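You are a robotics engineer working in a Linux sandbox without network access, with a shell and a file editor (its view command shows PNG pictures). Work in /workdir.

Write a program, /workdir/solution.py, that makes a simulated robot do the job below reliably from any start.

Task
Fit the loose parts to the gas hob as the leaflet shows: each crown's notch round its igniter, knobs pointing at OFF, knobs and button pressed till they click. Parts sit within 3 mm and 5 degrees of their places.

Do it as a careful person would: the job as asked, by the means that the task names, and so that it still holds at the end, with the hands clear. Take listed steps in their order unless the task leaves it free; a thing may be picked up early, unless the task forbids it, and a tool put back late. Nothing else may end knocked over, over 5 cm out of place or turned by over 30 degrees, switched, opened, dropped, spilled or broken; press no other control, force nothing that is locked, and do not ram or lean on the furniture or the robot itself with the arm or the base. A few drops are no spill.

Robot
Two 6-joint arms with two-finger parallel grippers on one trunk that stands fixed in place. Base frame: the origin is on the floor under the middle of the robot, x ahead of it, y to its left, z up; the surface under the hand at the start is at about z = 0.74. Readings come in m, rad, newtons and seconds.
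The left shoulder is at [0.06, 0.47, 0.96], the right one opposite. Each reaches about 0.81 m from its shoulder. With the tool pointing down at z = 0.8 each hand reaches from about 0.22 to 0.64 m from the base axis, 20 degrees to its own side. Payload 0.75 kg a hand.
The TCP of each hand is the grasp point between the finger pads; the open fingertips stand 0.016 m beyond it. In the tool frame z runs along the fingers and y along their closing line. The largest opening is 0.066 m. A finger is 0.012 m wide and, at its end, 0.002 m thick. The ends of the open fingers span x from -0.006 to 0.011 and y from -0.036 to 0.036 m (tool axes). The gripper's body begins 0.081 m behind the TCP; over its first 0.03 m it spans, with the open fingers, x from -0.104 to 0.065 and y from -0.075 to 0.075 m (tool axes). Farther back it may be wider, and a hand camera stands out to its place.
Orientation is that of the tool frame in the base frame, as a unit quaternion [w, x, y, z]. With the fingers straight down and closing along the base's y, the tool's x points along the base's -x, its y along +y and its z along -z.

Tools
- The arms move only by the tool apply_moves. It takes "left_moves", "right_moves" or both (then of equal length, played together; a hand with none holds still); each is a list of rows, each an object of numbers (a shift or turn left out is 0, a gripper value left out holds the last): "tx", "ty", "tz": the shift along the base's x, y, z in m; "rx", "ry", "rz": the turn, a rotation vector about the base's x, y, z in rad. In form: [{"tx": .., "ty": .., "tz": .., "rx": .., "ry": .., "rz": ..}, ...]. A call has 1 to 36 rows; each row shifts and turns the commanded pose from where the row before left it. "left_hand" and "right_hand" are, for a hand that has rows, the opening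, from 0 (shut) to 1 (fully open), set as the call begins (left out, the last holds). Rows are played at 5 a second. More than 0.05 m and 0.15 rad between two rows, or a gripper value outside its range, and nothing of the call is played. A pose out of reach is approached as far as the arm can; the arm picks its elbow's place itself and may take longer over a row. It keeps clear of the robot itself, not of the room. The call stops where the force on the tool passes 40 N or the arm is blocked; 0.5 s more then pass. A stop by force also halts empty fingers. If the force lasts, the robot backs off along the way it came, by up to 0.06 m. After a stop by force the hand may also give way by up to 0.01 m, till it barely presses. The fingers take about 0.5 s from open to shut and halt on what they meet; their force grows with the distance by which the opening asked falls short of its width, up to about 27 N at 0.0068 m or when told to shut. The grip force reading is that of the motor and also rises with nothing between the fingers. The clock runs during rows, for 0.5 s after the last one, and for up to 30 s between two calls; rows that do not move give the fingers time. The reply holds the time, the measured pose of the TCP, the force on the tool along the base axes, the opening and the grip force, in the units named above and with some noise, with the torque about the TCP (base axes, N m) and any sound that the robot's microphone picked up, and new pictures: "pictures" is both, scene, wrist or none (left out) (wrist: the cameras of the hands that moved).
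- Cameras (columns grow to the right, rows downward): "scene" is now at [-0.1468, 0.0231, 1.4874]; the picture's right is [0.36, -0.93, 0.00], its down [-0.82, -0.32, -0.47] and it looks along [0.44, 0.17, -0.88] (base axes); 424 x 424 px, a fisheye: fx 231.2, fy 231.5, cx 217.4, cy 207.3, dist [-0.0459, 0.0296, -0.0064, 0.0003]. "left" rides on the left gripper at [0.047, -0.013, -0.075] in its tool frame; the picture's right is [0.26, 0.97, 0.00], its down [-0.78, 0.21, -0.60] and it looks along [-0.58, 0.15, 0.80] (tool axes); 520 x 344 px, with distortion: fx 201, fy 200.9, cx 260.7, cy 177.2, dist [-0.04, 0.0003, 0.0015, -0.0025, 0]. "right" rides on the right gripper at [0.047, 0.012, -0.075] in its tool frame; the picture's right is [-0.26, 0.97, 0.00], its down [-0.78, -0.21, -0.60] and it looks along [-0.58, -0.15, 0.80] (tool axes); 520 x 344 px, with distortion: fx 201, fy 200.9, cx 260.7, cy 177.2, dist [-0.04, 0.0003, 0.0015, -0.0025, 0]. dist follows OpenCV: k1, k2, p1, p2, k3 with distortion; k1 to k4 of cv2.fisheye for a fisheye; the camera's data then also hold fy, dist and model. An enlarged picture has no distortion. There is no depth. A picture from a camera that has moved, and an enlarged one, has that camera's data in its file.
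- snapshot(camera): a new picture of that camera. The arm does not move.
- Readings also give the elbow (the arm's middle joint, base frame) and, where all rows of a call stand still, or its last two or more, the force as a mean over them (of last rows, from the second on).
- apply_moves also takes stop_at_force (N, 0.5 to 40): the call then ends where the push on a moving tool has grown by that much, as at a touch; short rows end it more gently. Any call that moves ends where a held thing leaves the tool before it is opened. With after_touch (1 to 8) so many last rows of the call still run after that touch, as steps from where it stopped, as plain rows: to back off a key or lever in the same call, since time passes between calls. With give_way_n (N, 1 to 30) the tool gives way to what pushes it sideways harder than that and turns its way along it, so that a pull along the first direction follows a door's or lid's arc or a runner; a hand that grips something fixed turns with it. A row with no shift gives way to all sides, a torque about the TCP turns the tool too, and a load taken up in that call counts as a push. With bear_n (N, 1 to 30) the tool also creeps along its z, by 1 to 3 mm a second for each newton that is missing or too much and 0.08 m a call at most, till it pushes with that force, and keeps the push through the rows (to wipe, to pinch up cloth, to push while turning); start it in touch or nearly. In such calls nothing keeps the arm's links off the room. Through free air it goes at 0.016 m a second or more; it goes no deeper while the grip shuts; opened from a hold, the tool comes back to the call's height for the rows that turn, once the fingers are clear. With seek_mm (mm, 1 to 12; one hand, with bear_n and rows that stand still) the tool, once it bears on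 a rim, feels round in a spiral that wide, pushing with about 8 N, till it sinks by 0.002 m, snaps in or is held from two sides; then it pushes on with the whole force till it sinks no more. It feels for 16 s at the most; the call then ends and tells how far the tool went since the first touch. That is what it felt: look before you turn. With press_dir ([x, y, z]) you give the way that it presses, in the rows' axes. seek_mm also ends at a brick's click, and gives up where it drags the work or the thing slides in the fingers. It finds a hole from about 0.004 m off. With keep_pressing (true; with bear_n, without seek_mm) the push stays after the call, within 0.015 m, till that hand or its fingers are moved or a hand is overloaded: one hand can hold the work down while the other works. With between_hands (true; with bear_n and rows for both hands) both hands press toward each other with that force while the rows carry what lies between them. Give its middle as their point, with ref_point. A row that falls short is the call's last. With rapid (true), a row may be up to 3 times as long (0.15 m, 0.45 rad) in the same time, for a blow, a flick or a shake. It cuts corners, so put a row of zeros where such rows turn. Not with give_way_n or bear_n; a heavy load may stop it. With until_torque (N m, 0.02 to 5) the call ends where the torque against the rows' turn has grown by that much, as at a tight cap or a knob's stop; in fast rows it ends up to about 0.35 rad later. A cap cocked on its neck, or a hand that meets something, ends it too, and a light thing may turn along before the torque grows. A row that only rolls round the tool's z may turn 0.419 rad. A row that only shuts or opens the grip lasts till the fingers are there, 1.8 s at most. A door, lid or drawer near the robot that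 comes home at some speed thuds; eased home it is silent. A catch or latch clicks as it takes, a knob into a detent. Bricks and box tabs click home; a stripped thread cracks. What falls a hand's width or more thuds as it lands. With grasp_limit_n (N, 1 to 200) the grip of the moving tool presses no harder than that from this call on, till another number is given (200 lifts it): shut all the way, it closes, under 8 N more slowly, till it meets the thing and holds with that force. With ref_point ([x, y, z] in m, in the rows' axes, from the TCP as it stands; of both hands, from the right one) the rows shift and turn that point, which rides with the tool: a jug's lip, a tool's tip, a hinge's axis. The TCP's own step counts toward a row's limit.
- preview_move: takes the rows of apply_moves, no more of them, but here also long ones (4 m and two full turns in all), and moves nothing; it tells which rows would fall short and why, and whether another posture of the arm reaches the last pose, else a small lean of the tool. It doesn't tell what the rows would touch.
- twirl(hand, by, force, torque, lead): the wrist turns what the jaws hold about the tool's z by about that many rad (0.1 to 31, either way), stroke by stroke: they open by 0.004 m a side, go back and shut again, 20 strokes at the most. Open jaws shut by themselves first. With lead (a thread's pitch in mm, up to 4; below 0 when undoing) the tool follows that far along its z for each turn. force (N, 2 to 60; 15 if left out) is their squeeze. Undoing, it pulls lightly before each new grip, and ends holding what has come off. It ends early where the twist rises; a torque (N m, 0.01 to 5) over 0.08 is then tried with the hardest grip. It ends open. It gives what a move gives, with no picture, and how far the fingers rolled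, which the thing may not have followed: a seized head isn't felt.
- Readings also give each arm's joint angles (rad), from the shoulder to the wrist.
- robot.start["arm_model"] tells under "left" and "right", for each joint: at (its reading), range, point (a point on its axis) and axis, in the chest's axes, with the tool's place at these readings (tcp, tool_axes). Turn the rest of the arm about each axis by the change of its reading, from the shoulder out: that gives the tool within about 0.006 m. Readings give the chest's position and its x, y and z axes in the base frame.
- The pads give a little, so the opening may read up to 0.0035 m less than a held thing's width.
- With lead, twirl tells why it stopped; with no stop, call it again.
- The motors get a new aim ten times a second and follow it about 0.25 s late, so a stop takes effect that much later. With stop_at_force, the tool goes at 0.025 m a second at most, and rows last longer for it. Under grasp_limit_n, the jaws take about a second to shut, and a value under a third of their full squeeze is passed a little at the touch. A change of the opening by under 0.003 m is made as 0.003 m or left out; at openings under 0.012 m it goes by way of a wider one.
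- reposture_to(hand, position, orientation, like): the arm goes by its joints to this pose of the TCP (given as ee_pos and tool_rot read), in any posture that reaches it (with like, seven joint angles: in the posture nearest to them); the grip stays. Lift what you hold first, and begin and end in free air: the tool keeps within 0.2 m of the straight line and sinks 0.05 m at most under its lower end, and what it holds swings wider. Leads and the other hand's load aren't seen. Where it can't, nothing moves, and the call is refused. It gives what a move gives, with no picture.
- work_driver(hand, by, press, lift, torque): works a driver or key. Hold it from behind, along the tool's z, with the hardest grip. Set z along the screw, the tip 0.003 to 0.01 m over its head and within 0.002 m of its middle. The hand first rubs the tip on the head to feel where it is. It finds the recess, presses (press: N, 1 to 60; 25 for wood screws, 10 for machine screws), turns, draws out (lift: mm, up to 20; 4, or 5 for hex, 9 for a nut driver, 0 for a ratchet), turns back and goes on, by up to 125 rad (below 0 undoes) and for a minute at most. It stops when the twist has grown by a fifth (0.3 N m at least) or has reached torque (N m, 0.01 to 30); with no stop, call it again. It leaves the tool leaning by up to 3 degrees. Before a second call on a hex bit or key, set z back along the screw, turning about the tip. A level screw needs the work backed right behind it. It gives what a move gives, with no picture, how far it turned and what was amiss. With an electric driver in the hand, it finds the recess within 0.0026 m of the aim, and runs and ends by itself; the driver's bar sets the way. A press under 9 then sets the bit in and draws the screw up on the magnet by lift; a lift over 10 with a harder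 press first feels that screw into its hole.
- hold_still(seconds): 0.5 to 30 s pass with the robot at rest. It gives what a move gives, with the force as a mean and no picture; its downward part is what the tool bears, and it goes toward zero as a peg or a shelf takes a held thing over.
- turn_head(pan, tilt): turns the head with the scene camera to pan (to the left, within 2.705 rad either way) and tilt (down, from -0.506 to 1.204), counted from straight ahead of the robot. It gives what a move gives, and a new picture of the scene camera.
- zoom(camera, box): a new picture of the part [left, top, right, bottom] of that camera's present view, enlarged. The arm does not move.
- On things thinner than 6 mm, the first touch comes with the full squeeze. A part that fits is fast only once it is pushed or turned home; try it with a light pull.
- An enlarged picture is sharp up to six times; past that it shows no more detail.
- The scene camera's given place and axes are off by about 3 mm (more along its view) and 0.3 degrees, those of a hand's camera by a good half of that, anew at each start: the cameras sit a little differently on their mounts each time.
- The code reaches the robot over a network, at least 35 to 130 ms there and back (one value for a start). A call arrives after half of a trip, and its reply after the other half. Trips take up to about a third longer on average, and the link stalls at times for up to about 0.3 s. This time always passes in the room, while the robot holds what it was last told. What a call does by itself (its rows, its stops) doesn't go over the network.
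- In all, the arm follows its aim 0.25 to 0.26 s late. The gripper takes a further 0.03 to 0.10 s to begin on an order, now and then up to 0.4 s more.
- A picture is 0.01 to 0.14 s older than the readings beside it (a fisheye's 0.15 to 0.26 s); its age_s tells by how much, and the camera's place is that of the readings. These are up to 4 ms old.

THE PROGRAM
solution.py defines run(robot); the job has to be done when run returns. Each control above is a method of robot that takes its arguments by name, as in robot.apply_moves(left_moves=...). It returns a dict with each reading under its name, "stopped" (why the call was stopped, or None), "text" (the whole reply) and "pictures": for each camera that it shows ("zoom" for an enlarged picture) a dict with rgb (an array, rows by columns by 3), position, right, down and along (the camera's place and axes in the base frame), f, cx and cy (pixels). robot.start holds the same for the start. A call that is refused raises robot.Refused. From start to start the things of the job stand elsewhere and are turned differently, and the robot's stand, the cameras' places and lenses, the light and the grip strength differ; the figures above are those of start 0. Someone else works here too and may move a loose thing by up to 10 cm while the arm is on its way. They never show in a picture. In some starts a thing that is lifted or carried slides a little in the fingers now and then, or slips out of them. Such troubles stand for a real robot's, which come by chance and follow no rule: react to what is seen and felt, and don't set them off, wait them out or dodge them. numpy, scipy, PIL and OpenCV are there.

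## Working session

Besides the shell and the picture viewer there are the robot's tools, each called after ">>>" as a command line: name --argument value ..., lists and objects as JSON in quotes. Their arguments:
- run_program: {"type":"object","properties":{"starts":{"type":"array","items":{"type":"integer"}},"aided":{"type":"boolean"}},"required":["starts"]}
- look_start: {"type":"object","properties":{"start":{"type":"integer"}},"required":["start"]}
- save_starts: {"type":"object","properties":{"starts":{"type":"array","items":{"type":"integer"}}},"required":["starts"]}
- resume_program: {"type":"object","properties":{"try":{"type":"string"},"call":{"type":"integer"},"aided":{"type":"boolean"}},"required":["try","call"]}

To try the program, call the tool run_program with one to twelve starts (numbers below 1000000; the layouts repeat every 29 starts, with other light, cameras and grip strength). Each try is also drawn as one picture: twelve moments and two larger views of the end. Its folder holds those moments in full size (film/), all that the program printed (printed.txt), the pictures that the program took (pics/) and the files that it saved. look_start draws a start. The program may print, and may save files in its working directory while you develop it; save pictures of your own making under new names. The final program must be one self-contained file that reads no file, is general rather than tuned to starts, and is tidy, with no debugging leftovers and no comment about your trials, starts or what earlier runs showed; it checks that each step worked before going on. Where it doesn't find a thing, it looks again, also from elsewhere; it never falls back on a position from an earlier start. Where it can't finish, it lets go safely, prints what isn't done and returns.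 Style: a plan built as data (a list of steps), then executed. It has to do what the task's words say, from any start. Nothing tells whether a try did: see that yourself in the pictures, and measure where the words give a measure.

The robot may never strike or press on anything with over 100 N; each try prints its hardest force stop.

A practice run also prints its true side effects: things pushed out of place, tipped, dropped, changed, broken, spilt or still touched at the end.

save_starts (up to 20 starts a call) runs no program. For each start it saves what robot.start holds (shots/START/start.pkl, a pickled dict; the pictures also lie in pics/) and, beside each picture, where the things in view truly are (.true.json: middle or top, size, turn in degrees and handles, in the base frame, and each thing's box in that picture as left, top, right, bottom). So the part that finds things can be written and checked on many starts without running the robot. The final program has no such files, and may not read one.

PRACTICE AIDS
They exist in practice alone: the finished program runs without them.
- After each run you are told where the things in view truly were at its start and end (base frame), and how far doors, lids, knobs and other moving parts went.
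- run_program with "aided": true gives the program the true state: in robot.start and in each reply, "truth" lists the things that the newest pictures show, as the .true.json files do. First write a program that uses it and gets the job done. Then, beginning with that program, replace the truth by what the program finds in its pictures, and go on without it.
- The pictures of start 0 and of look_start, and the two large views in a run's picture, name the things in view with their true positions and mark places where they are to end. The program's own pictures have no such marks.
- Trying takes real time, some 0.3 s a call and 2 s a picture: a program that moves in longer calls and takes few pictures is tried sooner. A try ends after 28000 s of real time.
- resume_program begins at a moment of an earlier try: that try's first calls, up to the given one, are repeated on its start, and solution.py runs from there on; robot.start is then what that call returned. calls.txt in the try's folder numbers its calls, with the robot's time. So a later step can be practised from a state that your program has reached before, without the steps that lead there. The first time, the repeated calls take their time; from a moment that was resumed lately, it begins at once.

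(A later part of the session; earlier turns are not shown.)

```bash
cd /workdir && cat src/a_head.py src/b_picture.py src/c_edges.py src/d_gripper.py
```

```text
"""Fits the loose parts of a gas hob in the order of its leaflet.

Every part and the hob itself are known as edge models. The head camera finds
them roughly; the hand cameras fit the models closely, which also tells how
far each hand truly lies from its readings. The job is a list of steps (see
PLAN); each step is done, checked in a picture and repeated if need be.
"""
import itertools
import re
from dataclasses import dataclass, field
from functools import cached_property

import cv2
import numpy as np
from scipy import ndimage
from scipy.spatial.transform import Rotation

MM = 0.001
DEG = np.pi / 180
UP = np.array([0.0, 0.0, 1.0])


class Trouble(Exception):
    """Something didn't go as planned; the step is taken up again from what can be seen."""


# ------------------------------------------------------------------ poses

def turn(vector):
    return Rotation.from_rotvec(vector).as_matrix()


def turn_of(matrix):
    return Rotation.from_matrix(matrix).as_rotvec()


def about_x(angle):
    return turn([angle, 0, 0])


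def about_y(angle):
    return turn([0, angle, 0])


def about_z(angle):
    return turn([0, 0, angle])


def mm(*values):
    return np.array(values, float) * MM


def pose(position=(0, 0, 0), rotation=np.eye(3)):
    matrix = np.eye(4)
    matrix[:3, :3] = rotation
    matrix[:3, 3] = position
    return matrix


def inverse(a):
    return pose(-a[:3, :3].T @ a[:3, 3], a[:3, :3].T)


def carry(a, points):
    """The points, given in the frame a, in the frame that a is given in."""
    return np.asarray(points) @ a[:3, :3].T + a[:3, 3]


def shifted(a, shift):
    return pose(a[:3, 3] + shift, a[:3, :3])


def turned(a, angle):
    """The pose a, turned about its own z."""
    return a @ pose(rotation=about_z(angle))


def nudged(a, twist):
    """The pose a, shifted and turned about its own origin in the outer axes."""
    return pose(a[:3, 3] + twist[:3], turn(twist[3:]) @ a[:3, :3])


def gap(a, b):
    """The twist with which nudged() takes a to b."""
    return np.r_[b[:3, 3] - a[:3, 3], turn_of(b[:3, :3] @ a[:3, :3].T)]


def wrap(angle, period=2 * np.pi):
    return (angle + period / 2) % period - period / 2


def heading(a):
    return np.arctan2(a[1, 0] - a[0, 1], a[0, 0] + a[1, 1])


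def upright(a, height):
    return pose([*a[:2, 3], height], about_z(heading(a)))


def lean(a):
    return np.arccos(np.clip(a[2, 2], -1, 1))


def norm(vector):
    return np.linalg.norm(vector, axis=-1)


def unit(vector):
    return vector / (norm(vector)[..., None] + 1e-12)


def both_axes(rotation):
    """Takes twists from the axes of a frame to those that its rotation is given in."""
    return np.kron(np.eye(2), rotation)


def lever(arm):
    """Takes a twist about one point to the same motion about a point that far from it."""
    matrix = np.eye(6)
    matrix[:3, 3:] = np.cross(np.eye(3), arm).T
    return matrix


def spread(shift, tilt, yaw=None, rise=None):
    """A covariance of twists from the sizes of its parts."""
    sizes = [shift, shift, shift if rise is None else rise,
             tilt, tilt, tilt if yaw is None else yaw]
    return np.diag(np.square(sizes))


# --------------------------------------------------------------- pictures

class Picture:
    """A picture with its lens and the place of its camera as reported."""

    def __init__(self, data):
        self.rgb = np.asarray(data["rgb"])
        self.size = np.array(self.rgb.shape[1::-1])
        self.focal = np.array([data["f"], data.get("fy", data["f"])])
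        self.centre = np.array([data["cx"], data["cy"]])
        self.lens = data.get("model")
        self.dist = np.asarray(data.get("dist", ()), float)
        u, _, v = np.linalg.svd(np.c_[data["right"], data["down"], data["along"]])
        self.camera = pose(data["position"], u @ v)
        self.hidden = np.zeros(self.rgb.shape[:2], bool)
        self._blurred = {}

    def pixels(self, points):
        """Where points, given in the camera's frame, show; those far to the side stay just out of the picture."""
        widest = 20 if self.lens == "fisheye" else 2.4
        flat = points[..., :2] / np.maximum(points[..., 2:], norm(points[..., :2])[..., None] / widest + 1e-6)
        r2 = np.sum(flat ** 2, axis=-1, keepdims=True)
        if self.lens == "fisheye":
            radius = np.sqrt(r2) + 1e-12
            angle = np.arctan(radius)
            flat = flat * angle / radius * np.polyval([*self.dist[::-1], 1], angle ** 2)
        elif self.lens:
            k1, k2, p1, p2, k3 = self.dist
            flat = (flat * np.polyval([k3, k2, k1, 1], r2) + r2 * [p2, p1]
                    + 2 * flat * (flat @ [p2, p1])[..., None])
        return self.centre + self.focal * flat

    def shows(self, pixels, margin=2):
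        inside = np.all((pixels >= margin) & (pixels <= self.size - 1 - margin), axis=-1)
        column, row = np.moveaxis(np.clip(np.rint(pixels), 0, self.size - 1).astype(int), -1, 0)
        return inside & ~self.hidden[row, column]

    def locate(self, points):
        """Where points of the room show."""
        return self.pixels(carry(inverse(self.camera), points))

    def expect(self, place, doubt):
        """A place of the room and the doubt about it, in the camera's frame."""
        axes = both_axes(self.camera[:3, :3].T)
        return inverse(self.camera) @ place, axes @ doubt @ axes.T

    def frame(self, points, margin):
        """The box of the picture that holds these points of the room, or None."""
        pixels = self.locate(points)
        low = np.maximum(pixels.min(axis=0) - margin, 0)
        high = np.minimum(pixels.max(axis=0) + margin, self.size)
        return [int(v) for v in (*low, *high)] if np.all(high - low > 20) else None

    def cover(self, blocks, place):
        """Marks as hidden the convex blocks that stand at this place in the camera's frame."""
        mask = np.zeros(self.hidden.shape, np.uint8)
        for block in blocks:
            pixels = np.clip(self.pixels(carry(place, block)), -5000, 5000)
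            cv2.fillConvexPoly(mask, cv2.convexHull(np.int32(np.rint(pixels))), 1)
        width = 2 * int(1.5 + self.focal[0] / 200) + 1
        self.hidden = self.hidden | (cv2.dilate(mask, np.ones((width, width), np.uint8)) > 0)

    def blurred(self, sigma):
        """Log brightness and two colour differences, smoothed."""
        if sigma not in self._blurred:
            light = np.log(cv2.GaussianBlur(self.rgb.astype(np.float32), (0, 0), sigma) + 25)
            mix = np.float32([[0.3, 0.5, 0.2], [0.7, 0, -0.7], [0.4, -0.8, 0.4]])
            self._blurred[sigma] = light @ mix.T
        return self._blurred[sigma]

    def sample(self, pixels, sigma=0.8):
        """blurred() at a two-dimensional array of pixels."""
        where = np.float32(pixels)
        return cv2.remap(self.blurred(sigma), where[..., 0], where[..., 1],
                         cv2.INTER_LINEAR, borderMode=cv2.BORDER_REPLICATE)


# ------------------------------------------------------------ edge models

DARK, LIGHT, ANY = 1, -1, 0
NEAR, FAR = (1, 0), (-1, 0)       # the half of a circle that shows


def drum(radius, bottom, top):
    """The corners of a block that holds an upright cylinder."""
    angles = np.arange(16) * np.pi / 8
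    return np.array([[radius * np.cos(a), radius * np.sin(a), z] for z in (bottom, top) for a in angles]) * MM


def box(x, y, z, count=2):
    return np.array(list(itertools.product(*(np.linspace(*span, count) for span in (x, y, z))))) * MM


class Shape:
    """Edges that can be seen, and the solids that can hide them.

    Each edge point has a tangent and an outward direction; its shade tells
    whether the inner side is the darker one, the lighter one, or either.
    """

    def __init__(self):
        self.rows = np.zeros((0, 14))
        self.solids = []

    def _add(self, points, tangents, outward, shade, weight, facing):
        count = len(points)
        columns = [points, tangents, outward, facing, [shade], [weight]]
        block = np.hstack([np.broadcast_to(c, (count, np.shape(c)[-1])) for c in columns])
        self.rows = np.vstack([self.rows, block])

    def circle(self, centre, radius, shade=ANY, weight=1.0, facing=(0, 0), arc=(0, 2 * np.pi), step=3 * MM):
        """A level circle; it shows only where the direction facing (outward, upward) is turned to the camera."""
        count = max(16, int((arc[1] - arc[0]) * radius / step))
        angles = arc[0] + (np.arange(count) + 0.5) * (arc[1] - arc[0]) / count
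        outward = np.c_[np.cos(angles), np.sin(angles), 0 * angles]
        facing = facing[0] * outward + facing[1] * UP
        self._add(centre + radius * outward, np.cross(UP, outward), outward, shade, weight, facing)

    def line(self, start, end, outward, shade=ANY, weight=1.0, facing=(0, 0, 0), step=3 * MM):
        start, end = np.asarray(start, float), np.asarray(end, float)
        count = max(3, int(norm(end - start) / step))
        along = (np.arange(count)[:, None] + 0.5) / count
        self._add(start + along * (end - start), unit(end - start), outward, shade, weight, facing)

    def ring(self, centre, height, outer, inner=0.0, outer_top=None):
        """A solid of revolution that stands on centre."""
        self.solids.append(np.r_[centre, height, outer, outer if outer_top is None else outer_top, inner])

    def include(self, other, place, edges=True):
        """Adds another shape that stands upright at this place."""
        if edges:
            rows = other.rows.copy()
            rows[:, :3] = carry(place, rows[:, :3])
            for k in (3, 6, 9):
                rows[:, k:k + 3] = rows[:, k:k + 3] @ place[:3, :3].T
            self.rows = np.vstack([self.rows, rows])
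        self.solids += [np.r_[carry(place, s[:3]), s[3:]] for s in other.solids]

    def hides(self, points, eye, margin=-0.3 * MM):
        """Which points lie behind a solid, seen from the eye."""
        hidden = np.zeros(len(points), bool)
        rays = eye - points
        rise = np.where(np.abs(rays[:, 2]) < 1e-6, 1e-6, rays[:, 2])
        for x, y, z, height, outer, outer_top, inner in self.solids:
            level = np.linspace(-margin, height + margin, 7)[:, None]
            share = (z + level - points[:, 2]) / rise
            radius = norm(points[:, :2] + share[..., None] * rays[:, :2] - [x, y])
            limit = outer + (outer_top - outer) * level / height + margin
            inside = (radius < limit) & (radius > (inner - margin if inner else -1))
            hidden |= np.any(inside & (share > 0) & (share < 1), axis=0)
        return hidden

    def seen_from(self, eye):
        rows = self.rows
        rows = rows[np.sum(rows[:, 9:12] * (eye - rows[:, :3]), axis=1) >= 0]
        return rows[~self.hides(rows[:, :3], eye)]


@dataclass
class Fit:
    """A shape's pose in a camera's frame, and how well the picture bears it out."""
    place: np.ndarray
    covariance: np.ndarray
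    matched: float
    count: float


def project_edges(picture, rows, place):
    """Pixels and outward picture normals of the edge points."""
    points = carry(place, rows[:, :3])
    pixels = picture.pixels(points)
    tangents = picture.pixels(points + 1e-4 * rows[:, 3:6] @ place[:3, :3].T) - pixels
    outward = picture.pixels(points + 1e-4 * rows[:, 6:9] @ place[:3, :3].T) - pixels
    normals = unit(np.c_[tangents[:, 1], -tangents[:, 0]])
    normals *= np.where(np.sum(normals * outward, axis=1) < 0, -1, 1)[:, None]
    return points, pixels, normals


def visible_edges(picture, shape, place):
    rows = shape.seen_from(inverse(place)[:3, 3])
    points = carry(place, rows[:, :3])
    return rows[(points[:, 2] > 0.02) & picture.shows(picture.pixels(points))]


def contrast(change, shade):
    """How much a change of colour across an edge looks like that edge."""
    whole = norm(change)
    return np.where(shade == ANY, whole, np.where(change[..., 0] * shade > 0, whole, 0))


def find_edges(picture, pixels, normals, shade, reach):
    """The offset along each normal of the best edge within reach, and its strength."""
    sigma = 0.8 if reach < 5 else 1.3
    step = 0.5 if reach < 5 else 1.0
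    offsets = np.arange(-np.ceil(reach / step) - 2, np.ceil(reach / step) + 3) * step
    tangents = np.c_[-normals[:, 1], normals[:, 0]]
    across = pixels[:, None] + offsets[:, None] * normals[:, None]
    profile = sum(picture.sample(across + k * tangents[:, None], sigma) for k in (-1.5, 0, 1.5)) / 3
    strength = contrast((profile[:, 2:] - profile[:, :-2]) * sigma / step, shade[:, None])
    left, middle, right = strength[:, :-2], strength[:, 1:-1], strength[:, 2:]
    offsets = offsets[2:-2]
    peaks = (middle >= left) & (middle > right) & picture.shows(across[:, 2:-2], 1)
    merit = np.where(peaks, np.sqrt(middle) * np.exp(-0.5 * (offsets / reach) ** 2), 0)
    best = np.arange(len(pixels)), np.argmax(merit, axis=1)
    bend = np.minimum(left[best] - 2 * middle[best] + right[best], -1e-9)
    fine = np.clip(0.5 * (left[best] - right[best]) / bend, -0.5, 0.5)
    return offsets[best[1]] + fine * step, np.where(merit[best] > 0, middle[best], 0)


def edge_equations(picture, shape, place, reach):
    """Per edge point: how a twist of the place moves it, its miss, and its weight."""
    rows = visible_edges(picture, shape, place)
    if len(rows) == 0:
        return np.zeros((0, 6)), np.zeros(0), np.zeros(0), np.zeros(0)
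    points, pixels, normals = project_edges(picture, rows, place)
    miss, strength = find_edges(picture, pixels, normals, rows[:, 12], reach)
    slope = np.stack([np.sum((picture.pixels(points + 1e-5 * axis) - pixels) * normals, axis=1) / 1e-5
                      for axis in np.eye(3)], axis=1)
    jacobian = np.c_[slope, np.cross(points - place[:3, 3], slope)]
    return jacobian, miss, np.clip((strength - 0.015) / 0.05, 0, 1) * rows[:, 13], rows[:, 13]


def refine(pictures, shape, place, expected, covariance, reaches):
    """Pulls the shape onto the edges of pictures that one camera took from one place."""
    stiffness = np.linalg.inv(covariance)
    for reach in reaches:
        parts = [edge_equations(picture, shape, place, reach) for picture in pictures]
        jacobian, miss, weight, worth = (np.concatenate(p) for p in zip(*parts))
        offset, twist = gap(expected, place), np.zeros(6)
        for scale in (reach / 2, reach / 3, reach / 4):
            trust = weight / (1 + ((miss - jacobian @ twist) / scale) ** 2) ** 2 / (3 * scale) ** 2
            information = stiffness + jacobian.T @ (trust[:, None] * jacobian)
            twist = np.linalg.solve(information, jacobian.T @ (trust * miss) - stiffness @ offset)
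        place = nudged(place, twist)
    count = np.sum(weight * np.exp(-0.5 * ((miss - jacobian @ twist) / 0.8) ** 2))
    return Fit(place, np.linalg.inv(information), count / max(worth.sum(), 1e-9), count)


def promising_places(picture, shape, expected, covariance, keep, tries=1500):
    """The best of many places drawn round the expected one, judged on blurred edges."""
    rows = visible_edges(picture, shape, expected)
    if len(rows) < 8:
        return []
    rows = rows[np.linspace(0, len(rows) - 1, min(len(rows), 200)).astype(int)]
    points, _, normals = project_edges(picture, rows, expected)
    arms = points - expected[:3, 3]
    draws = np.random.default_rng(0).standard_normal((tries, 6)) * 1.2
    twists = draws @ np.linalg.cholesky(covariance).T
    turns = Rotation.from_rotvec(twists[:, 3:]).as_matrix()
    pixels = picture.pixels(arms @ turns.transpose(0, 2, 1) + expected[:3, 3] + twists[:, None, :3])
    width = float(np.clip(np.rint(np.median(np.std(pixels, axis=0)) / 6), 1, 4))
    change = (picture.sample(pixels + width * normals, width)
              - picture.sample(pixels - width * normals, width))
    merit = np.tanh(contrast(change, rows[:, 12]) / 0.2) * picture.shows(pixels) @ rows[:, 13]
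    chosen = []
    for k in np.argsort(-merit)[:100]:
        if all(np.mean(norm(pixels[k] - pixels[j])) > 3 * width for j in chosen):
            chosen.append(k)
    return [nudged(expected, twists[k]) for k in chosen[:keep]]


def merit_of(fit, expected, covariance):
    offset = gap(expected, fit.place)
    return fit.count - 0.5 * offset @ np.linalg.solve(covariance, offset)


def fit_shape(pictures, shape, expected, covariance, keep=4, start=None):
    """The best fit near the expected place; the search is made in the first picture."""
    def best(starts, reaches):
        fits = [refine(pictures[:1], shape, s, expected, covariance, reaches) for s in starts]
        return max(fits, key=lambda fit: merit_of(fit, expected, covariance)).place

    starts = [expected if start is None else start]
    starts += promising_places(pictures[0], shape, expected, covariance, keep) if keep else []
    place = best(starts, (10, 7, 5, 3, 2))
    # A chamfer has two edges side by side, so the right ones may lie a little nearer or farther.
    place = best([shifted(place, place[:3, 3] * share) for share in (0, -0.04, -0.02, 0.02, 0.04)], (3, 2, 2))
    return refine(pictures, shape, place, expected, covariance, (4, 3, 2, 2, 1.5, 1.5))


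def search(picture, shape, level, centre, reach, yaws, cell):
    """Upright places round centre where the shape's edges at this level show: (score, place), best first."""
    rows = shape.rows[np.abs(shape.rows[:, 2] - level) < 5 * MM]
    extent = int(norm(rows[:, :2]).max() / cell) + 2
    steps = np.arange(-int(reach / cell) - extent, int(reach / cell) + extent + 1) * cell
    plane = centre + np.stack(np.broadcast_arrays(steps[:, None], steps, level), axis=-1)
    pixels = picture.locate(plane)
    footprint = np.median(norm(np.diff(pixels, axis=0)))
    view = picture.sample(pixels, max(0.8, round(0.5 * footprint)))
    along_x, along_y = np.gradient(cv2.GaussianBlur(view, (0, 0), 0.7), axis=(0, 1))
    slope = (along_x + 1j * along_y) ** 2
    direction = slope.sum(axis=2) / (np.abs(slope).sum(axis=2) + 0.025 ** 2)
    direction *= picture.shows(pixels) & ((plane - picture.camera[:3, 3]) @ picture.camera[:3, 2] > 0.02)
    scores = []
    for yaw in yaws:
        spots = (rows[:, 0] + 1j * rows[:, 1]) * np.exp(1j * yaw) / cell + extent * (1 + 1j)
        normals = (rows[:, 4] - 1j * rows[:, 3]) * np.exp(1j * yaw)
        kernel = np.zeros((2 * extent + 1,) * 2, complex)
        np.add.at(kernel, (np.rint(spots.real).astype(int), np.rint(spots.imag).astype(int)),
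                  rows[:, 13] * normals ** 2 / rows[:, 13].sum())
        score = sum(cv2.filter2D(np.float32(part(direction)), -1, np.float32(part(kernel)))
                    for part in (np.real, np.imag))
        scores.append(score[extent:-extent, extent:-extent])
    best, which = np.max(scores, axis=0), np.argmax(scores, axis=0)
    peaks = np.argwhere((best == ndimage.maximum_filter(best, 9)) & (best > 0.1))
    found = [(best[i, j], pose(centre + [steps[i + extent], steps[j + extent], 0], about_z(yaws[which[i, j]])))
             for i, j in peaks]
    return sorted(found, key=lambda item: -item[0])


# ---------------------------------------------------------------- gripper

WIDEST = 0.066
DOWN = np.diag([-1.0, 1.0, -1.0])
PAD = mm(3.5, 0, 8)       # the point between the finger pads that is put on a part's hold
TIP = mm(3.8, 0, 15.4)    # the middle of the shut fingers' end
TILTS = np.array([-30, -20, -10, 0, 8, 16, 24, 32, 40, 47]) * DEG
# Corners of one finger in the tool frame, with y counted from its tip's inner face.
TIP_FRONT = np.array([8.6, -0.1, 15.4]) * MM
TIP_BACK = np.array([-1.0, -0.1, 15.4]) * MM
TIP_OUTER = np.array([8.6, 2.3, 15.4]) * MM
SPINE = np.array([14.5, 15.0, -14.0]) * MM
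HEEL = np.array([-18.6, 4.7, -34.0]) * MM
FINGER_BLOCKS = [
    np.array([TIP_FRONT, TIP_BACK, TIP_OUTER, [-0.001, 0.0023, 0.0154], [0.021, 0.005, -0.044],
              [0.021, 0.028, -0.044], [-0.027, 0.0055, -0.054], [-0.027, 0.028, -0.054]]),
    np.array([[x, y, z] for x, z in [(20, -37), (28, -42), (31, -50), (28, -58), (-27, -54), (-27, -62)]
              for y in (5.5, 29)]) * MM,
    np.array([[x, y, z] for x in (-22, 22) for y in (3, 31) for z in (-56, -74)]) * MM,
]


def tool_rotation(yaw, tilt=0.0):
    """Fingers down, leaning by tilt toward the direction yaw and closing across it."""
    return about_z(yaw) @ about_y(-tilt) @ DOWN


def on_finger(points, side, opening):
    return (np.asarray(points) + [0, opening / 2, 0]) * [1, side, 1]


def finger_shape(opening):
    shape = Shape()
    for side in (1, -1):
        front, back, outer, spine, heel = on_finger(
            [TIP_FRONT, TIP_BACK, TIP_OUTER, SPINE, HEEL], side, opening)
        shape.line(0.9 * front + 0.1 * back, 0.1 * front + 0.9 * back, [0, -side, 1], DARK, step=MM)
        shape.line(0.95 * outer + 0.05 * spine, spine, [1, 0, 1], DARK, step=1.5 * MM)
        shape.line(0.97 * back + 0.03 * heel, heel, [0, -side, 0], DARK, step=2 * MM)
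    return shape


def finger_blocks(opening):
    return [on_finger(block, side, opening) for side in (1, -1) for block in FINGER_BLOCKS]


def hand_points(opening):
    """Points that outline the hand in the tool frame, and the grade of clearance that each needs."""
    finger = []
    for z in (15.4, 11, 6, 0, -7, -15, -24, -34, -45, -57, -68):
        back = 15.4 - z
        across = (-32, 32) if z < -40 else (-2 - 0.37 * back, 9 + 0.22 * back)
        finger.append(box(across, (0, min(2.3 + 0.43 * back, 30)), (z, z), 4)[::4])
    fingers = [on_finger(np.vstack(finger), side, opening) for side in (1, -1)]
    body = [box((-22, 22), (-75, 0), (-70, -95), 4), box((-22, 22), (0, 75), (-70, -95), 4),
            box((35, 66), (-25, 25), (-69, -91), 4), box((-115, -40), (-24, 24), (-88, -135), 4),
            box((-38, 38), (-38, 38), (-95, -230), 4)]
    points = np.vstack(fingers + body)
    return points, np.digitize(-points[:, 2], mm(5, 40))
```

```bash
cd /workdir && cat src/e_arm.py src/f_hob.py src/h_arm.py
```

```text
# ------------------------------------------------------------- kinematics

TURNING = [0, 1, 3, 4, 5, 6]


class Kinematics:
    """A six-joint arm with a spherical wrist, from the robot's own description."""

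    def __init__(self, model, chest):
        self.limits = np.array(model["range"])[TURNING]
        self.axes = unit(np.array(model["axis"], float)[TURNING])
        self.points = np.array(model["point"])[TURNING] + chest
        self.tool = pose(np.array(model["tcp"]) + chest,
                         Rotation.from_matrix(np.array(model["tool_axes"]).T).as_matrix())
        self.tool, self.axes, self.points = self._chain(-np.array(model["at"])[TURNING])
        self.signs = np.sign(self.axes.sum(axis=1))
        self.shoulder = self.points[1]
        self.upper = (self.points[2] - self.shoulder)[[0, 2]]
        self.forearm = self.points[4, 2] - self.points[2, 2]
        self.hand = self.tool[2, 3] - self.points[4, 2]

    def _chain(self, joints):
        frame, axes, points = np.eye(4), [], []
        for axis, point, rotation in zip(self.axes, self.points, turn(self.axes * joints[:, None])):
            axes.append(frame[:3, :3] @ axis)
            points.append(carry(frame, point))
            frame = frame @ pose(point - rotation @ point, rotation)
        return frame @ self.tool, np.array(axes), np.array(points)

    def forward(self, joints):
        """The tool's pose and its Jacobian."""
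        tool, axes, points = self._chain(joints)
        return tool, np.c_[np.cross(axes, tool[:3, 3] - points), axes].T

    def solve(self, tools):
        """Elbow-up joints for tool poses, and how much reach is left (below 0: too far)."""
        rotations = tools[..., :3, :3] @ self.tool[:3, :3].T
        wrist = tools[..., :3, 3] - self.hand * rotations[..., 2] - self.shoulder
        waist = np.arctan2(wrist[..., 1], wrist[..., 0])
        upper, span = norm(self.upper), norm(wrist)
        cosine = (span ** 2 - upper ** 2 - self.forearm ** 2) / (2 * upper * self.forearm)
        bend = np.arccos(np.clip(cosine, -1, 1))
        slope = (np.arctan2(norm(wrist[..., :2]), wrist[..., 2])
                 - np.arctan2(self.forearm * np.sin(bend), upper + self.forearm * np.cos(bend)))
        offset = np.arctan2(*self.upper)
        forearm = Rotation.from_euler("ZY", np.stack([waist, slope + bend], axis=-1)).as_matrix()
        m = np.swapaxes(forearm, -1, -2) @ rotations
        joints = np.stack([waist, slope - offset, bend + offset,
                           np.arctan2(m[..., 1, 2], m[..., 0, 2]),
                           np.arccos(np.clip(m[..., 2, 2], -1, 1)),
                           np.arctan2(m[..., 2, 1], -m[..., 2, 0])], axis=-1)
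        return joints * self.signs, upper + self.forearm - span


# ---------------------------------------------------------------- the hob
# Its frame lies in the middle of the plate's top, with x toward the back.

TABLE = 0.74
HOB_HEIGHT = 45.5 * MM
HOB_HALF = np.array([184.6, 239.6]) * MM
BASE_HEIGHT = 7.4 * MM
SOCKET_SPAN = 49.5 * MM


@dataclass(frozen=True, eq=False)
class Burner:
    name: str
    size: str
    centre: np.ndarray
    outer: float
    bore: float
    igniter: float


BURNERS = [
    Burner("front", "small", mm(-88, 60, 0), *mm(32.6, 13.8, 26)),
    Burner("rear left", "medium", mm(88, 145, 0), *mm(39.5, 20.7, 33)),
    Burner("rear right", "medium", mm(88, -135, 0), *mm(39.5, 20.7, 33)),
]
SPINDLES = {"right": mm(-138, -195, 0), "middle": mm(-138, -140, 0), "left": mm(-138, -85, 0)}
SPARK_STEM = mm(-55, -195, 0)


def hob_shape():
    shape = Shape()
    for burner in BURNERS:
        centre = burner.centre
        shape.circle(centre + mm(0, 0, 6.9), burner.outer, ANY, 0.5, facing=FAR)
        shape.circle(centre + mm(0, 0, 5.4), burner.bore, DARK, facing=NEAR, step=2 * MM)
        shape.circle(centre + mm(0, 0, -0.7), burner.bore + 0.2 * MM, DARK, step=2 * MM)
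        shape.ring(centre, BASE_HEIGHT, burner.outer, burner.bore)
        shape.ring(centre + [-burner.igniter, 0, BASE_HEIGHT], *mm(16, 3))
        for side in itertools.product((1, -1), (1, -1), (0,)):
            socket = centre + SOCKET_SPAN * np.array(side)
            shape.circle(socket + mm(0, 0, 3.2), 9.3 * MM, DARK, facing=FAR)
            shape.circle(socket, 9.15 * MM, DARK, facing=NEAR)
    for centre in [*SPINDLES.values(), SPARK_STEM]:
        shape.circle(centre + mm(0, 0, 2.2), 10.8 * MM, DARK, facing=FAR, step=2 * MM)
        shape.circle(centre, 10.95 * MM, DARK, facing=NEAR, step=2 * MM)
        shape.ring(centre, *mm(20, 4))
    for centre in SPINDLES.values():
        shape.circle(centre + mm(24, 0, 0), 2 * MM, DARK, 0.5)
    corners = np.c_[HOB_HALF * [[1, 1], [-1, 1], [-1, -1], [1, -1]], np.full(4, -1.8 * MM)]
    for start, end in zip(corners, np.roll(corners, -1, axis=0)):
        outward = unit(np.cross(end - start, UP))
        shape.line(start, end, outward, ANY, 0.5, facing=-outward, step=8 * MM)
    return shape


def hob_posts():
    """What stands up from the plate: x, y, radius and height."""
    posts = [np.r_[centre[:2], mm(4, 15)] for centre in [*SPINDLES.values(), SPARK_STEM]]
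    for burner in BURNERS:
        posts.append(np.r_[burner.centre[:2], burner.outer, BASE_HEIGHT])
        posts.append(np.r_[burner.centre[:2] - [burner.igniter, 0], mm(4, 25)])
    return posts


HOB_SHAPE = hob_shape()


# ------------------------------------------------------------------- arms

ROW_KEYS = ("tx", "ty", "tz", "rx", "ry", "rz")
# What the readings may miss: each joint's zero, the arm's place, and a rest that changes with posture.
LASTING_ERRORS = np.r_[np.array([1.2, 0.5, 0.7, 3.5, 3.0, 3.5]) * DEG, mm(10, 10, 10)]
PASSING_ERRORS = np.r_[mm(0.7, 0.7, 0.7), np.full(3, 0.3 * DEG)]
READING_GRAIN = 0.4 * MM
STIFFNESS = np.array([43.0, 265.0, 227.0, 10.0, 37.0, 10.0])      # of the joints, in N m per rad


class Link:
    """The robot, with its newest readings and the sounds that have not been attended to."""

    def __init__(self, robot):
        self.robot = robot
        self.readings = robot.start
        self.sounds = []

    def call(self, name, **arguments):
        try:
            reply = getattr(self.robot, name)(**arguments)
        except self.robot.Refused as refusal:
            raise Trouble(f"{name} was refused: {refusal}") from refusal
        if "left_ee_pos" in reply:
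            self.readings = reply
        self.sounds += re.findall("snap|pop", str(reply.get("heard")))
        return reply

    def picture(self, camera, box=None):
        if box is None:
            return Picture(self.call("snapshot", camera=camera)["pictures"][camera])
        return Picture(self.call("zoom", camera=camera, box=box)["pictures"]["zoom"])


class Arm:
    """An arm that is moved by true poses; its camera teaches it the errors of its readings."""

    def __init__(self, link, name):
        self.link, self.name = link, name
        start = link.robot.start
        self.kinematics = Kinematics(start["arm_model"][name], np.array(start["chest position"]))
        self.home = pose([0.27, self.kinematics.shoulder[1], 1.08], DOWN)
        self.errors = np.zeros(15)
        self.covariance = np.diag(np.square(np.r_[LASTING_ERRORS, PASSING_ERRORS]))
        self.slack = np.zeros(6)
        self.seen_from = self.reading
        self.lens = Picture(start["pictures"][name])
        self.told_mount = inverse(self.reading) @ self.lens.camera
        self.mount, self.mount_matched = self.told_mount, 0.5
        self.fit_mount(self.lens)

    @property
    def reading(self):
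        w, x, y, z = self.link.readings[f"{self.name}_tool_rot"]
        return pose(self.link.readings[f"{self.name}_ee_pos"], Rotation.from_quat([x, y, z, w]).as_matrix())

    @property
    def joints(self):
        return self.kinematics.solve(self.reading)[0]

    @property
    def opening(self):
        return self.link.readings[f"{self.name}_grip_width"]

    @property
    def wrench(self):
        return np.r_[self.link.readings[f"{self.name}_ft_force"], self.link.readings[f"{self.name}_ft_torque"]]

    @property
    def tool(self):
        return self._true(self.reading, self.errors)[0]

    def _true(self, reading, errors):
        """The true pose that goes with a reading, and how it depends on the errors."""
        tool, jacobian = self.kinematics.forward(self.kinematics.solve(reading)[0] + errors[:6])
        return nudged(shifted(tool, errors[6:9]), errors[9:]), np.c_[jacobian, np.eye(6)[:, :3], np.eye(6)]

    def joints_for(self, tools):
        """The joint readings at these true poses, and the reach that is left there."""
        tools = np.array(tools)
        tools[..., :3, 3] -= self.errors[6:9] + self.errors[9:12]
        tools[..., :3, :3] = turn(-self.errors[12:]) @ tools[..., :3, :3]
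        joints, reach = self.kinematics.solve(tools)
        return joints - self.errors[:6], reach

    # Seeing

    def fit_mount(self, picture):
        """Finds where the camera sits on the hand by how the fingers show in its picture."""
        fit = fit_shape([picture], finger_shape(self.opening), inverse(self.told_mount),
                        spread(2.5 * MM, 0.25 * DEG), keep=12)
        if fit.matched > self.mount_matched:
            self.mount, self.mount_matched = inverse(fit.place), fit.matched

    def look(self, points=None):
        """A picture, enlarged on the points if there are any, whose camera stands where it is believed to be."""
        self.lens.camera = self.tool @ self.mount
        picture = self.link.picture(self.name, None if points is None else self.lens.frame(points, 6))
        picture.reading = picture.camera @ inverse(self.told_mount)
        moved = gap(self.seen_from, picture.reading)
        kept = np.r_[np.ones(9), np.full(6, np.exp(-0.02 - norm(moved[:3]) / 0.2 - norm(moved[3:])))]
        self.errors *= kept
        self.covariance *= np.outer(kept, kept)
        self.covariance[9:, 9:] += np.diag((1 - kept[9:] ** 2) * PASSING_ERRORS ** 2)
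        self.covariance[9:12, 9:12] += np.eye(3) * READING_GRAIN ** 2 * (norm(moved[:3]) > 0.2 * MM)
        self.seen_from = picture.reading
        picture.camera = self._true(picture.reading, self.errors)[0] @ self.mount
        picture.cover(finger_blocks(self.opening), inverse(self.mount))
        return picture

    def _view(self, reading, errors, place):
        """A place of the room in the camera's frame, and how that depends on the errors."""
        tool, jacobian = self._true(reading, errors)
        camera = tool @ self.mount
        axes = both_axes(camera[:3, :3].T)
        return inverse(camera) @ place, -axes @ lever(place[:3, 3] - tool[:3, 3]) @ jacobian, axes

    def expect(self, picture, place, doubt):
        """Where a thing should stand in the camera's frame, and the covariance of that."""
        expected, jacobian, axes = self._view(picture.reading, self.errors, place)
        return expected, jacobian @ self.covariance @ jacobian.T + axes @ doubt @ axes.T

    def learn(self, pictures, place, doubt, fit):
        """Corrects the errors by a fit that began from expect(); gives the thing's place in the room."""
        reading, errors = pictures[0].reading, self.errors
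        for _ in range(3):
            expected, jacobian, axes = self._view(reading, errors, place)
            total = jacobian @ self.covariance @ jacobian.T + axes @ doubt @ axes.T
            gain = self.covariance @ jacobian.T @ np.linalg.inv(total)
            errors = self.errors + gain @ (gap(expected, fit.place) + jacobian @ (errors - self.errors))
        self.errors = errors
        self.covariance = self.covariance - gain @ (total - fit.covariance) @ gain.T
        camera = self._true(reading, errors)[0] @ self.mount
        for picture in pictures:
            picture.camera = camera
        return camera @ fit.place

    # Moving

    def _play(self, path, rest=0, opening=None, **options):
        """Plays a path of poses as read, which begins at the present one."""
        rows = []
        for start, end in zip(path, path[1:]):
            twist = gap(start, end)
            count = int(max(norm(twist[:3]) / 0.04, norm(twist[3:]) / 0.14)) + 1
            rows += [dict(zip(ROW_KEYS, map(float, twist / count)))] * count
        rows += [{"tx": 0.0}] * rest
        if opening is not None:
            options[f"{self.name}_hand"] = float(np.clip(opening / WIDEST, 0, 1))
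        for first in range(0, len(rows), 36):
            reply = self.link.call("apply_moves", **{f"{self.name}_moves": rows[first:first + 36]}, **options)
            if reply["stopped"]:
                self.slack = np.zeros(6)
                if "left the tool" in reply["stopped"]:
                    raise Trouble("the part slipped out of the fingers")
                break
        return reply

    def _band(self):
        """How far each joint's command can change before friction lets the joint follow."""
        wrist = carry(self.reading, [0, 0, -self.kinematics.hand]) - self.kinematics.shoulder
        return np.array([0.003, 0.026 * norm(wrist[:2]), 0.004, 0.001, 0.001, 0.001])

    def follow(self, tools, pressing=False, **options):
        """Moves through these true poses, taking up the slack of the joints' friction.

        A pressing move adds to the push that the last one has left; any other begins by easing it.
        """
        before, band = self.joints, self._band()
        goals = self.joints_for(tools)[0]
        slack, last, aims = self.slack if pressing else np.clip(self.slack, -band, band), before, [before + self.slack]
        for k, goal in enumerate(goals):
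            way = np.sign(goal - last)
            slack = np.where(np.abs(goal - last) > 0.0015, way * np.maximum(way * slack, band), slack)
            aims += [last + slack] * (k == 0) + [goal + slack]
            last = goal
        reply = self._play([self.kinematics.forward(aim)[0] for aim in aims], **options)
        moved = self.joints - before
        self.slack = slack + last - self.joints
        if not pressing:
            self.slack = np.where((np.abs(moved) > 0.0025) & (len(goals) == 1),
                                  np.sign(moved) * band, np.clip(self.slack, -band, band))
        if reply["stopped"]:
            self.slack = np.zeros(6)
        return reply

    def line(self, tool, step=0.03, **options):
        """Moves straight to a true pose."""
        start = self.tool
        twist = gap(start, tool)
        count = int(max(norm(twist[:3]) / step, norm(twist[3:]) / 0.12)) + 1
        return self.follow([nudged(start, twist * (k + 1) / count) for k in range(count)], **options)

    def settle(self, tool, aside=0.7 * MM, upright=1.5 * MM, tries=6):
        """Repeats a move till the hand is there; tells whether it is."""
        for attempt in range(tries + 1):
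            miss = gap(self.tool, tool)
            if norm(miss[:2]) < aside and abs(miss[2]) < upright and norm(miss[3:]) < 10 * aside:
                return True
            if attempt < tries:
                self.line(tool)
        return False

    def steer(self, point, target, **options):
        """Brings a point of the tool to a near target: up or down by the arm, aside by the wrist, which sticks less."""
        tool = self.tool
        wrist = carry(tool, [0, 0, -self.kinematics.hand])
        swing = turn(np.cross(UP, target - carry(tool, point)) / (carry(tool, point) - wrist)[2])
        tool = pose(wrist - swing @ wrist, swing) @ tool
        return self.line(shifted(tool, target - carry(tool, point)), step=6 * MM, **options)

    def trim(self, point, target, aside, tries=4):
        """Steers a point of the tool till it is right above or below the target."""
        for _ in range(tries):
            present = carry(self.tool, point)
            if norm((target - present)[:2]) < aside:
                return
            self.steer(point, np.r_[target[:2], present[2]])

    def lower(self, point, target):
        """Takes a point of the tool down to a target by short steps, till it sticks; gives the height that is left."""
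        left, stalls = carry(self.tool, point)[2] - target[2], 0
        for _ in range(12):
            before = left
            self.steer(point, target + max(before - 3.5 * MM, -1.5 * MM) * UP, pressing=True)
            left = carry(self.tool, point)[2] - target[2]
            stalls = stalls + 1 + (self.wrench[2] > 7) if before - left < 0.8 * MM else 0
            if left < 1.2 * MM or stalls >= 2:
                break
        return left

    def _lead(self, point, force):
        """How far the joints' commands lie beyond them while a point of the tool presses down with this force."""
        tool, jacobian = self.kinematics.forward(self.joints + self.errors[:6])
        wound = -force * (lever(tool[:3, :3] @ point) @ jacobian)[2] / STIFFNESS
        return wound + np.sign(wound) * np.minimum(self._band(), 3 * np.abs(wound))

    def feel_for_hole(self, point):
        self._play([self.reading], rest=3, bear_n=3, seek_mm=3, press_dir=[0, 0, -1])
        self.slack = self._lead(point, 3)

    def push(self, point, force):
        """Presses a point of the tool straight down with about this force; the next move eases it again."""
        before, wound = self.joints, self._lead(point, force)
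        felt = -self.wrench @ self.kinematics.forward(before)[1] / STIFFNESS
        aims = before + self.slack + np.linspace(0, wound - felt, 5)
        reply = self._play([self.kinematics.forward(aim)[0] for aim in aims], rest=3)
        self.slack = np.zeros(6) if reply["stopped"] else aims[-1] - self.joints
        return reply

    def arc(self, goal, bow):
        """True poses from here to the goal, with the wrist swinging round the shoulder, drawn in on the way by bow."""
        ends = []
        for tool in (self.tool, goal):
            wrist = carry(tool, [0, 0, -self.kinematics.hand]) - self.kinematics.shoulder
            waist, yaw = np.arctan2(wrist[1], wrist[0]), heading(tool[:3, :3] @ DOWN)
            swing = turn_of(about_z(-yaw) @ tool[:3, :3] @ DOWN)
            ends.append(np.r_[norm(wrist[:2]), waist, tool[2, 3], wrap(yaw - waist), swing])
        change = ends[1] - ends[0]
        travel = norm(change[:3] * [1, max(ends[0][0], ends[1][0]), 1]) + 0.2 * norm(change[4:])
        count = int(max(travel / 0.032, (abs(change[1] + change[3]) + norm(change[4:])) / 0.12)) + 1
        tools = []
        for share in np.linspace(0, 1, count + 1):
            radius, waist, height, yaw, *swing = ends[0] + share * change
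            rotation = about_z(waist + yaw) @ turn(swing) @ DOWN
            position = (self.kinematics.shoulder + about_z(waist)[:, 0] * (radius - bow * np.sin(np.pi * share))
                        + rotation[:, 2] * self.kinematics.hand)
            tools.append(pose([*position[:2], height], rotation))
        return np.array(tools)

    def untangle(self):
        """Takes a wrist that has turned over on the way back to its usual posture, high over the table."""
        if np.abs(np.array(self.link.readings[f"{self.name}_joint angles"])[TURNING] - self.joints).max() > 1:
            self._play([self.reading, shifted(self.reading, mm(0, 0, 100))])
            self.link.call("reposture_to", hand=self.name, position=self.home[:3, 3].tolist(),
                           orientation=[0, 0, 1, 0], like=[0, -0.5, 0, 2, 0, 1.65, 0])
            self.slack = np.zeros(6)

    def grip(self, opening):
        return self._play([self.reading], rest=3, opening=opening)
```

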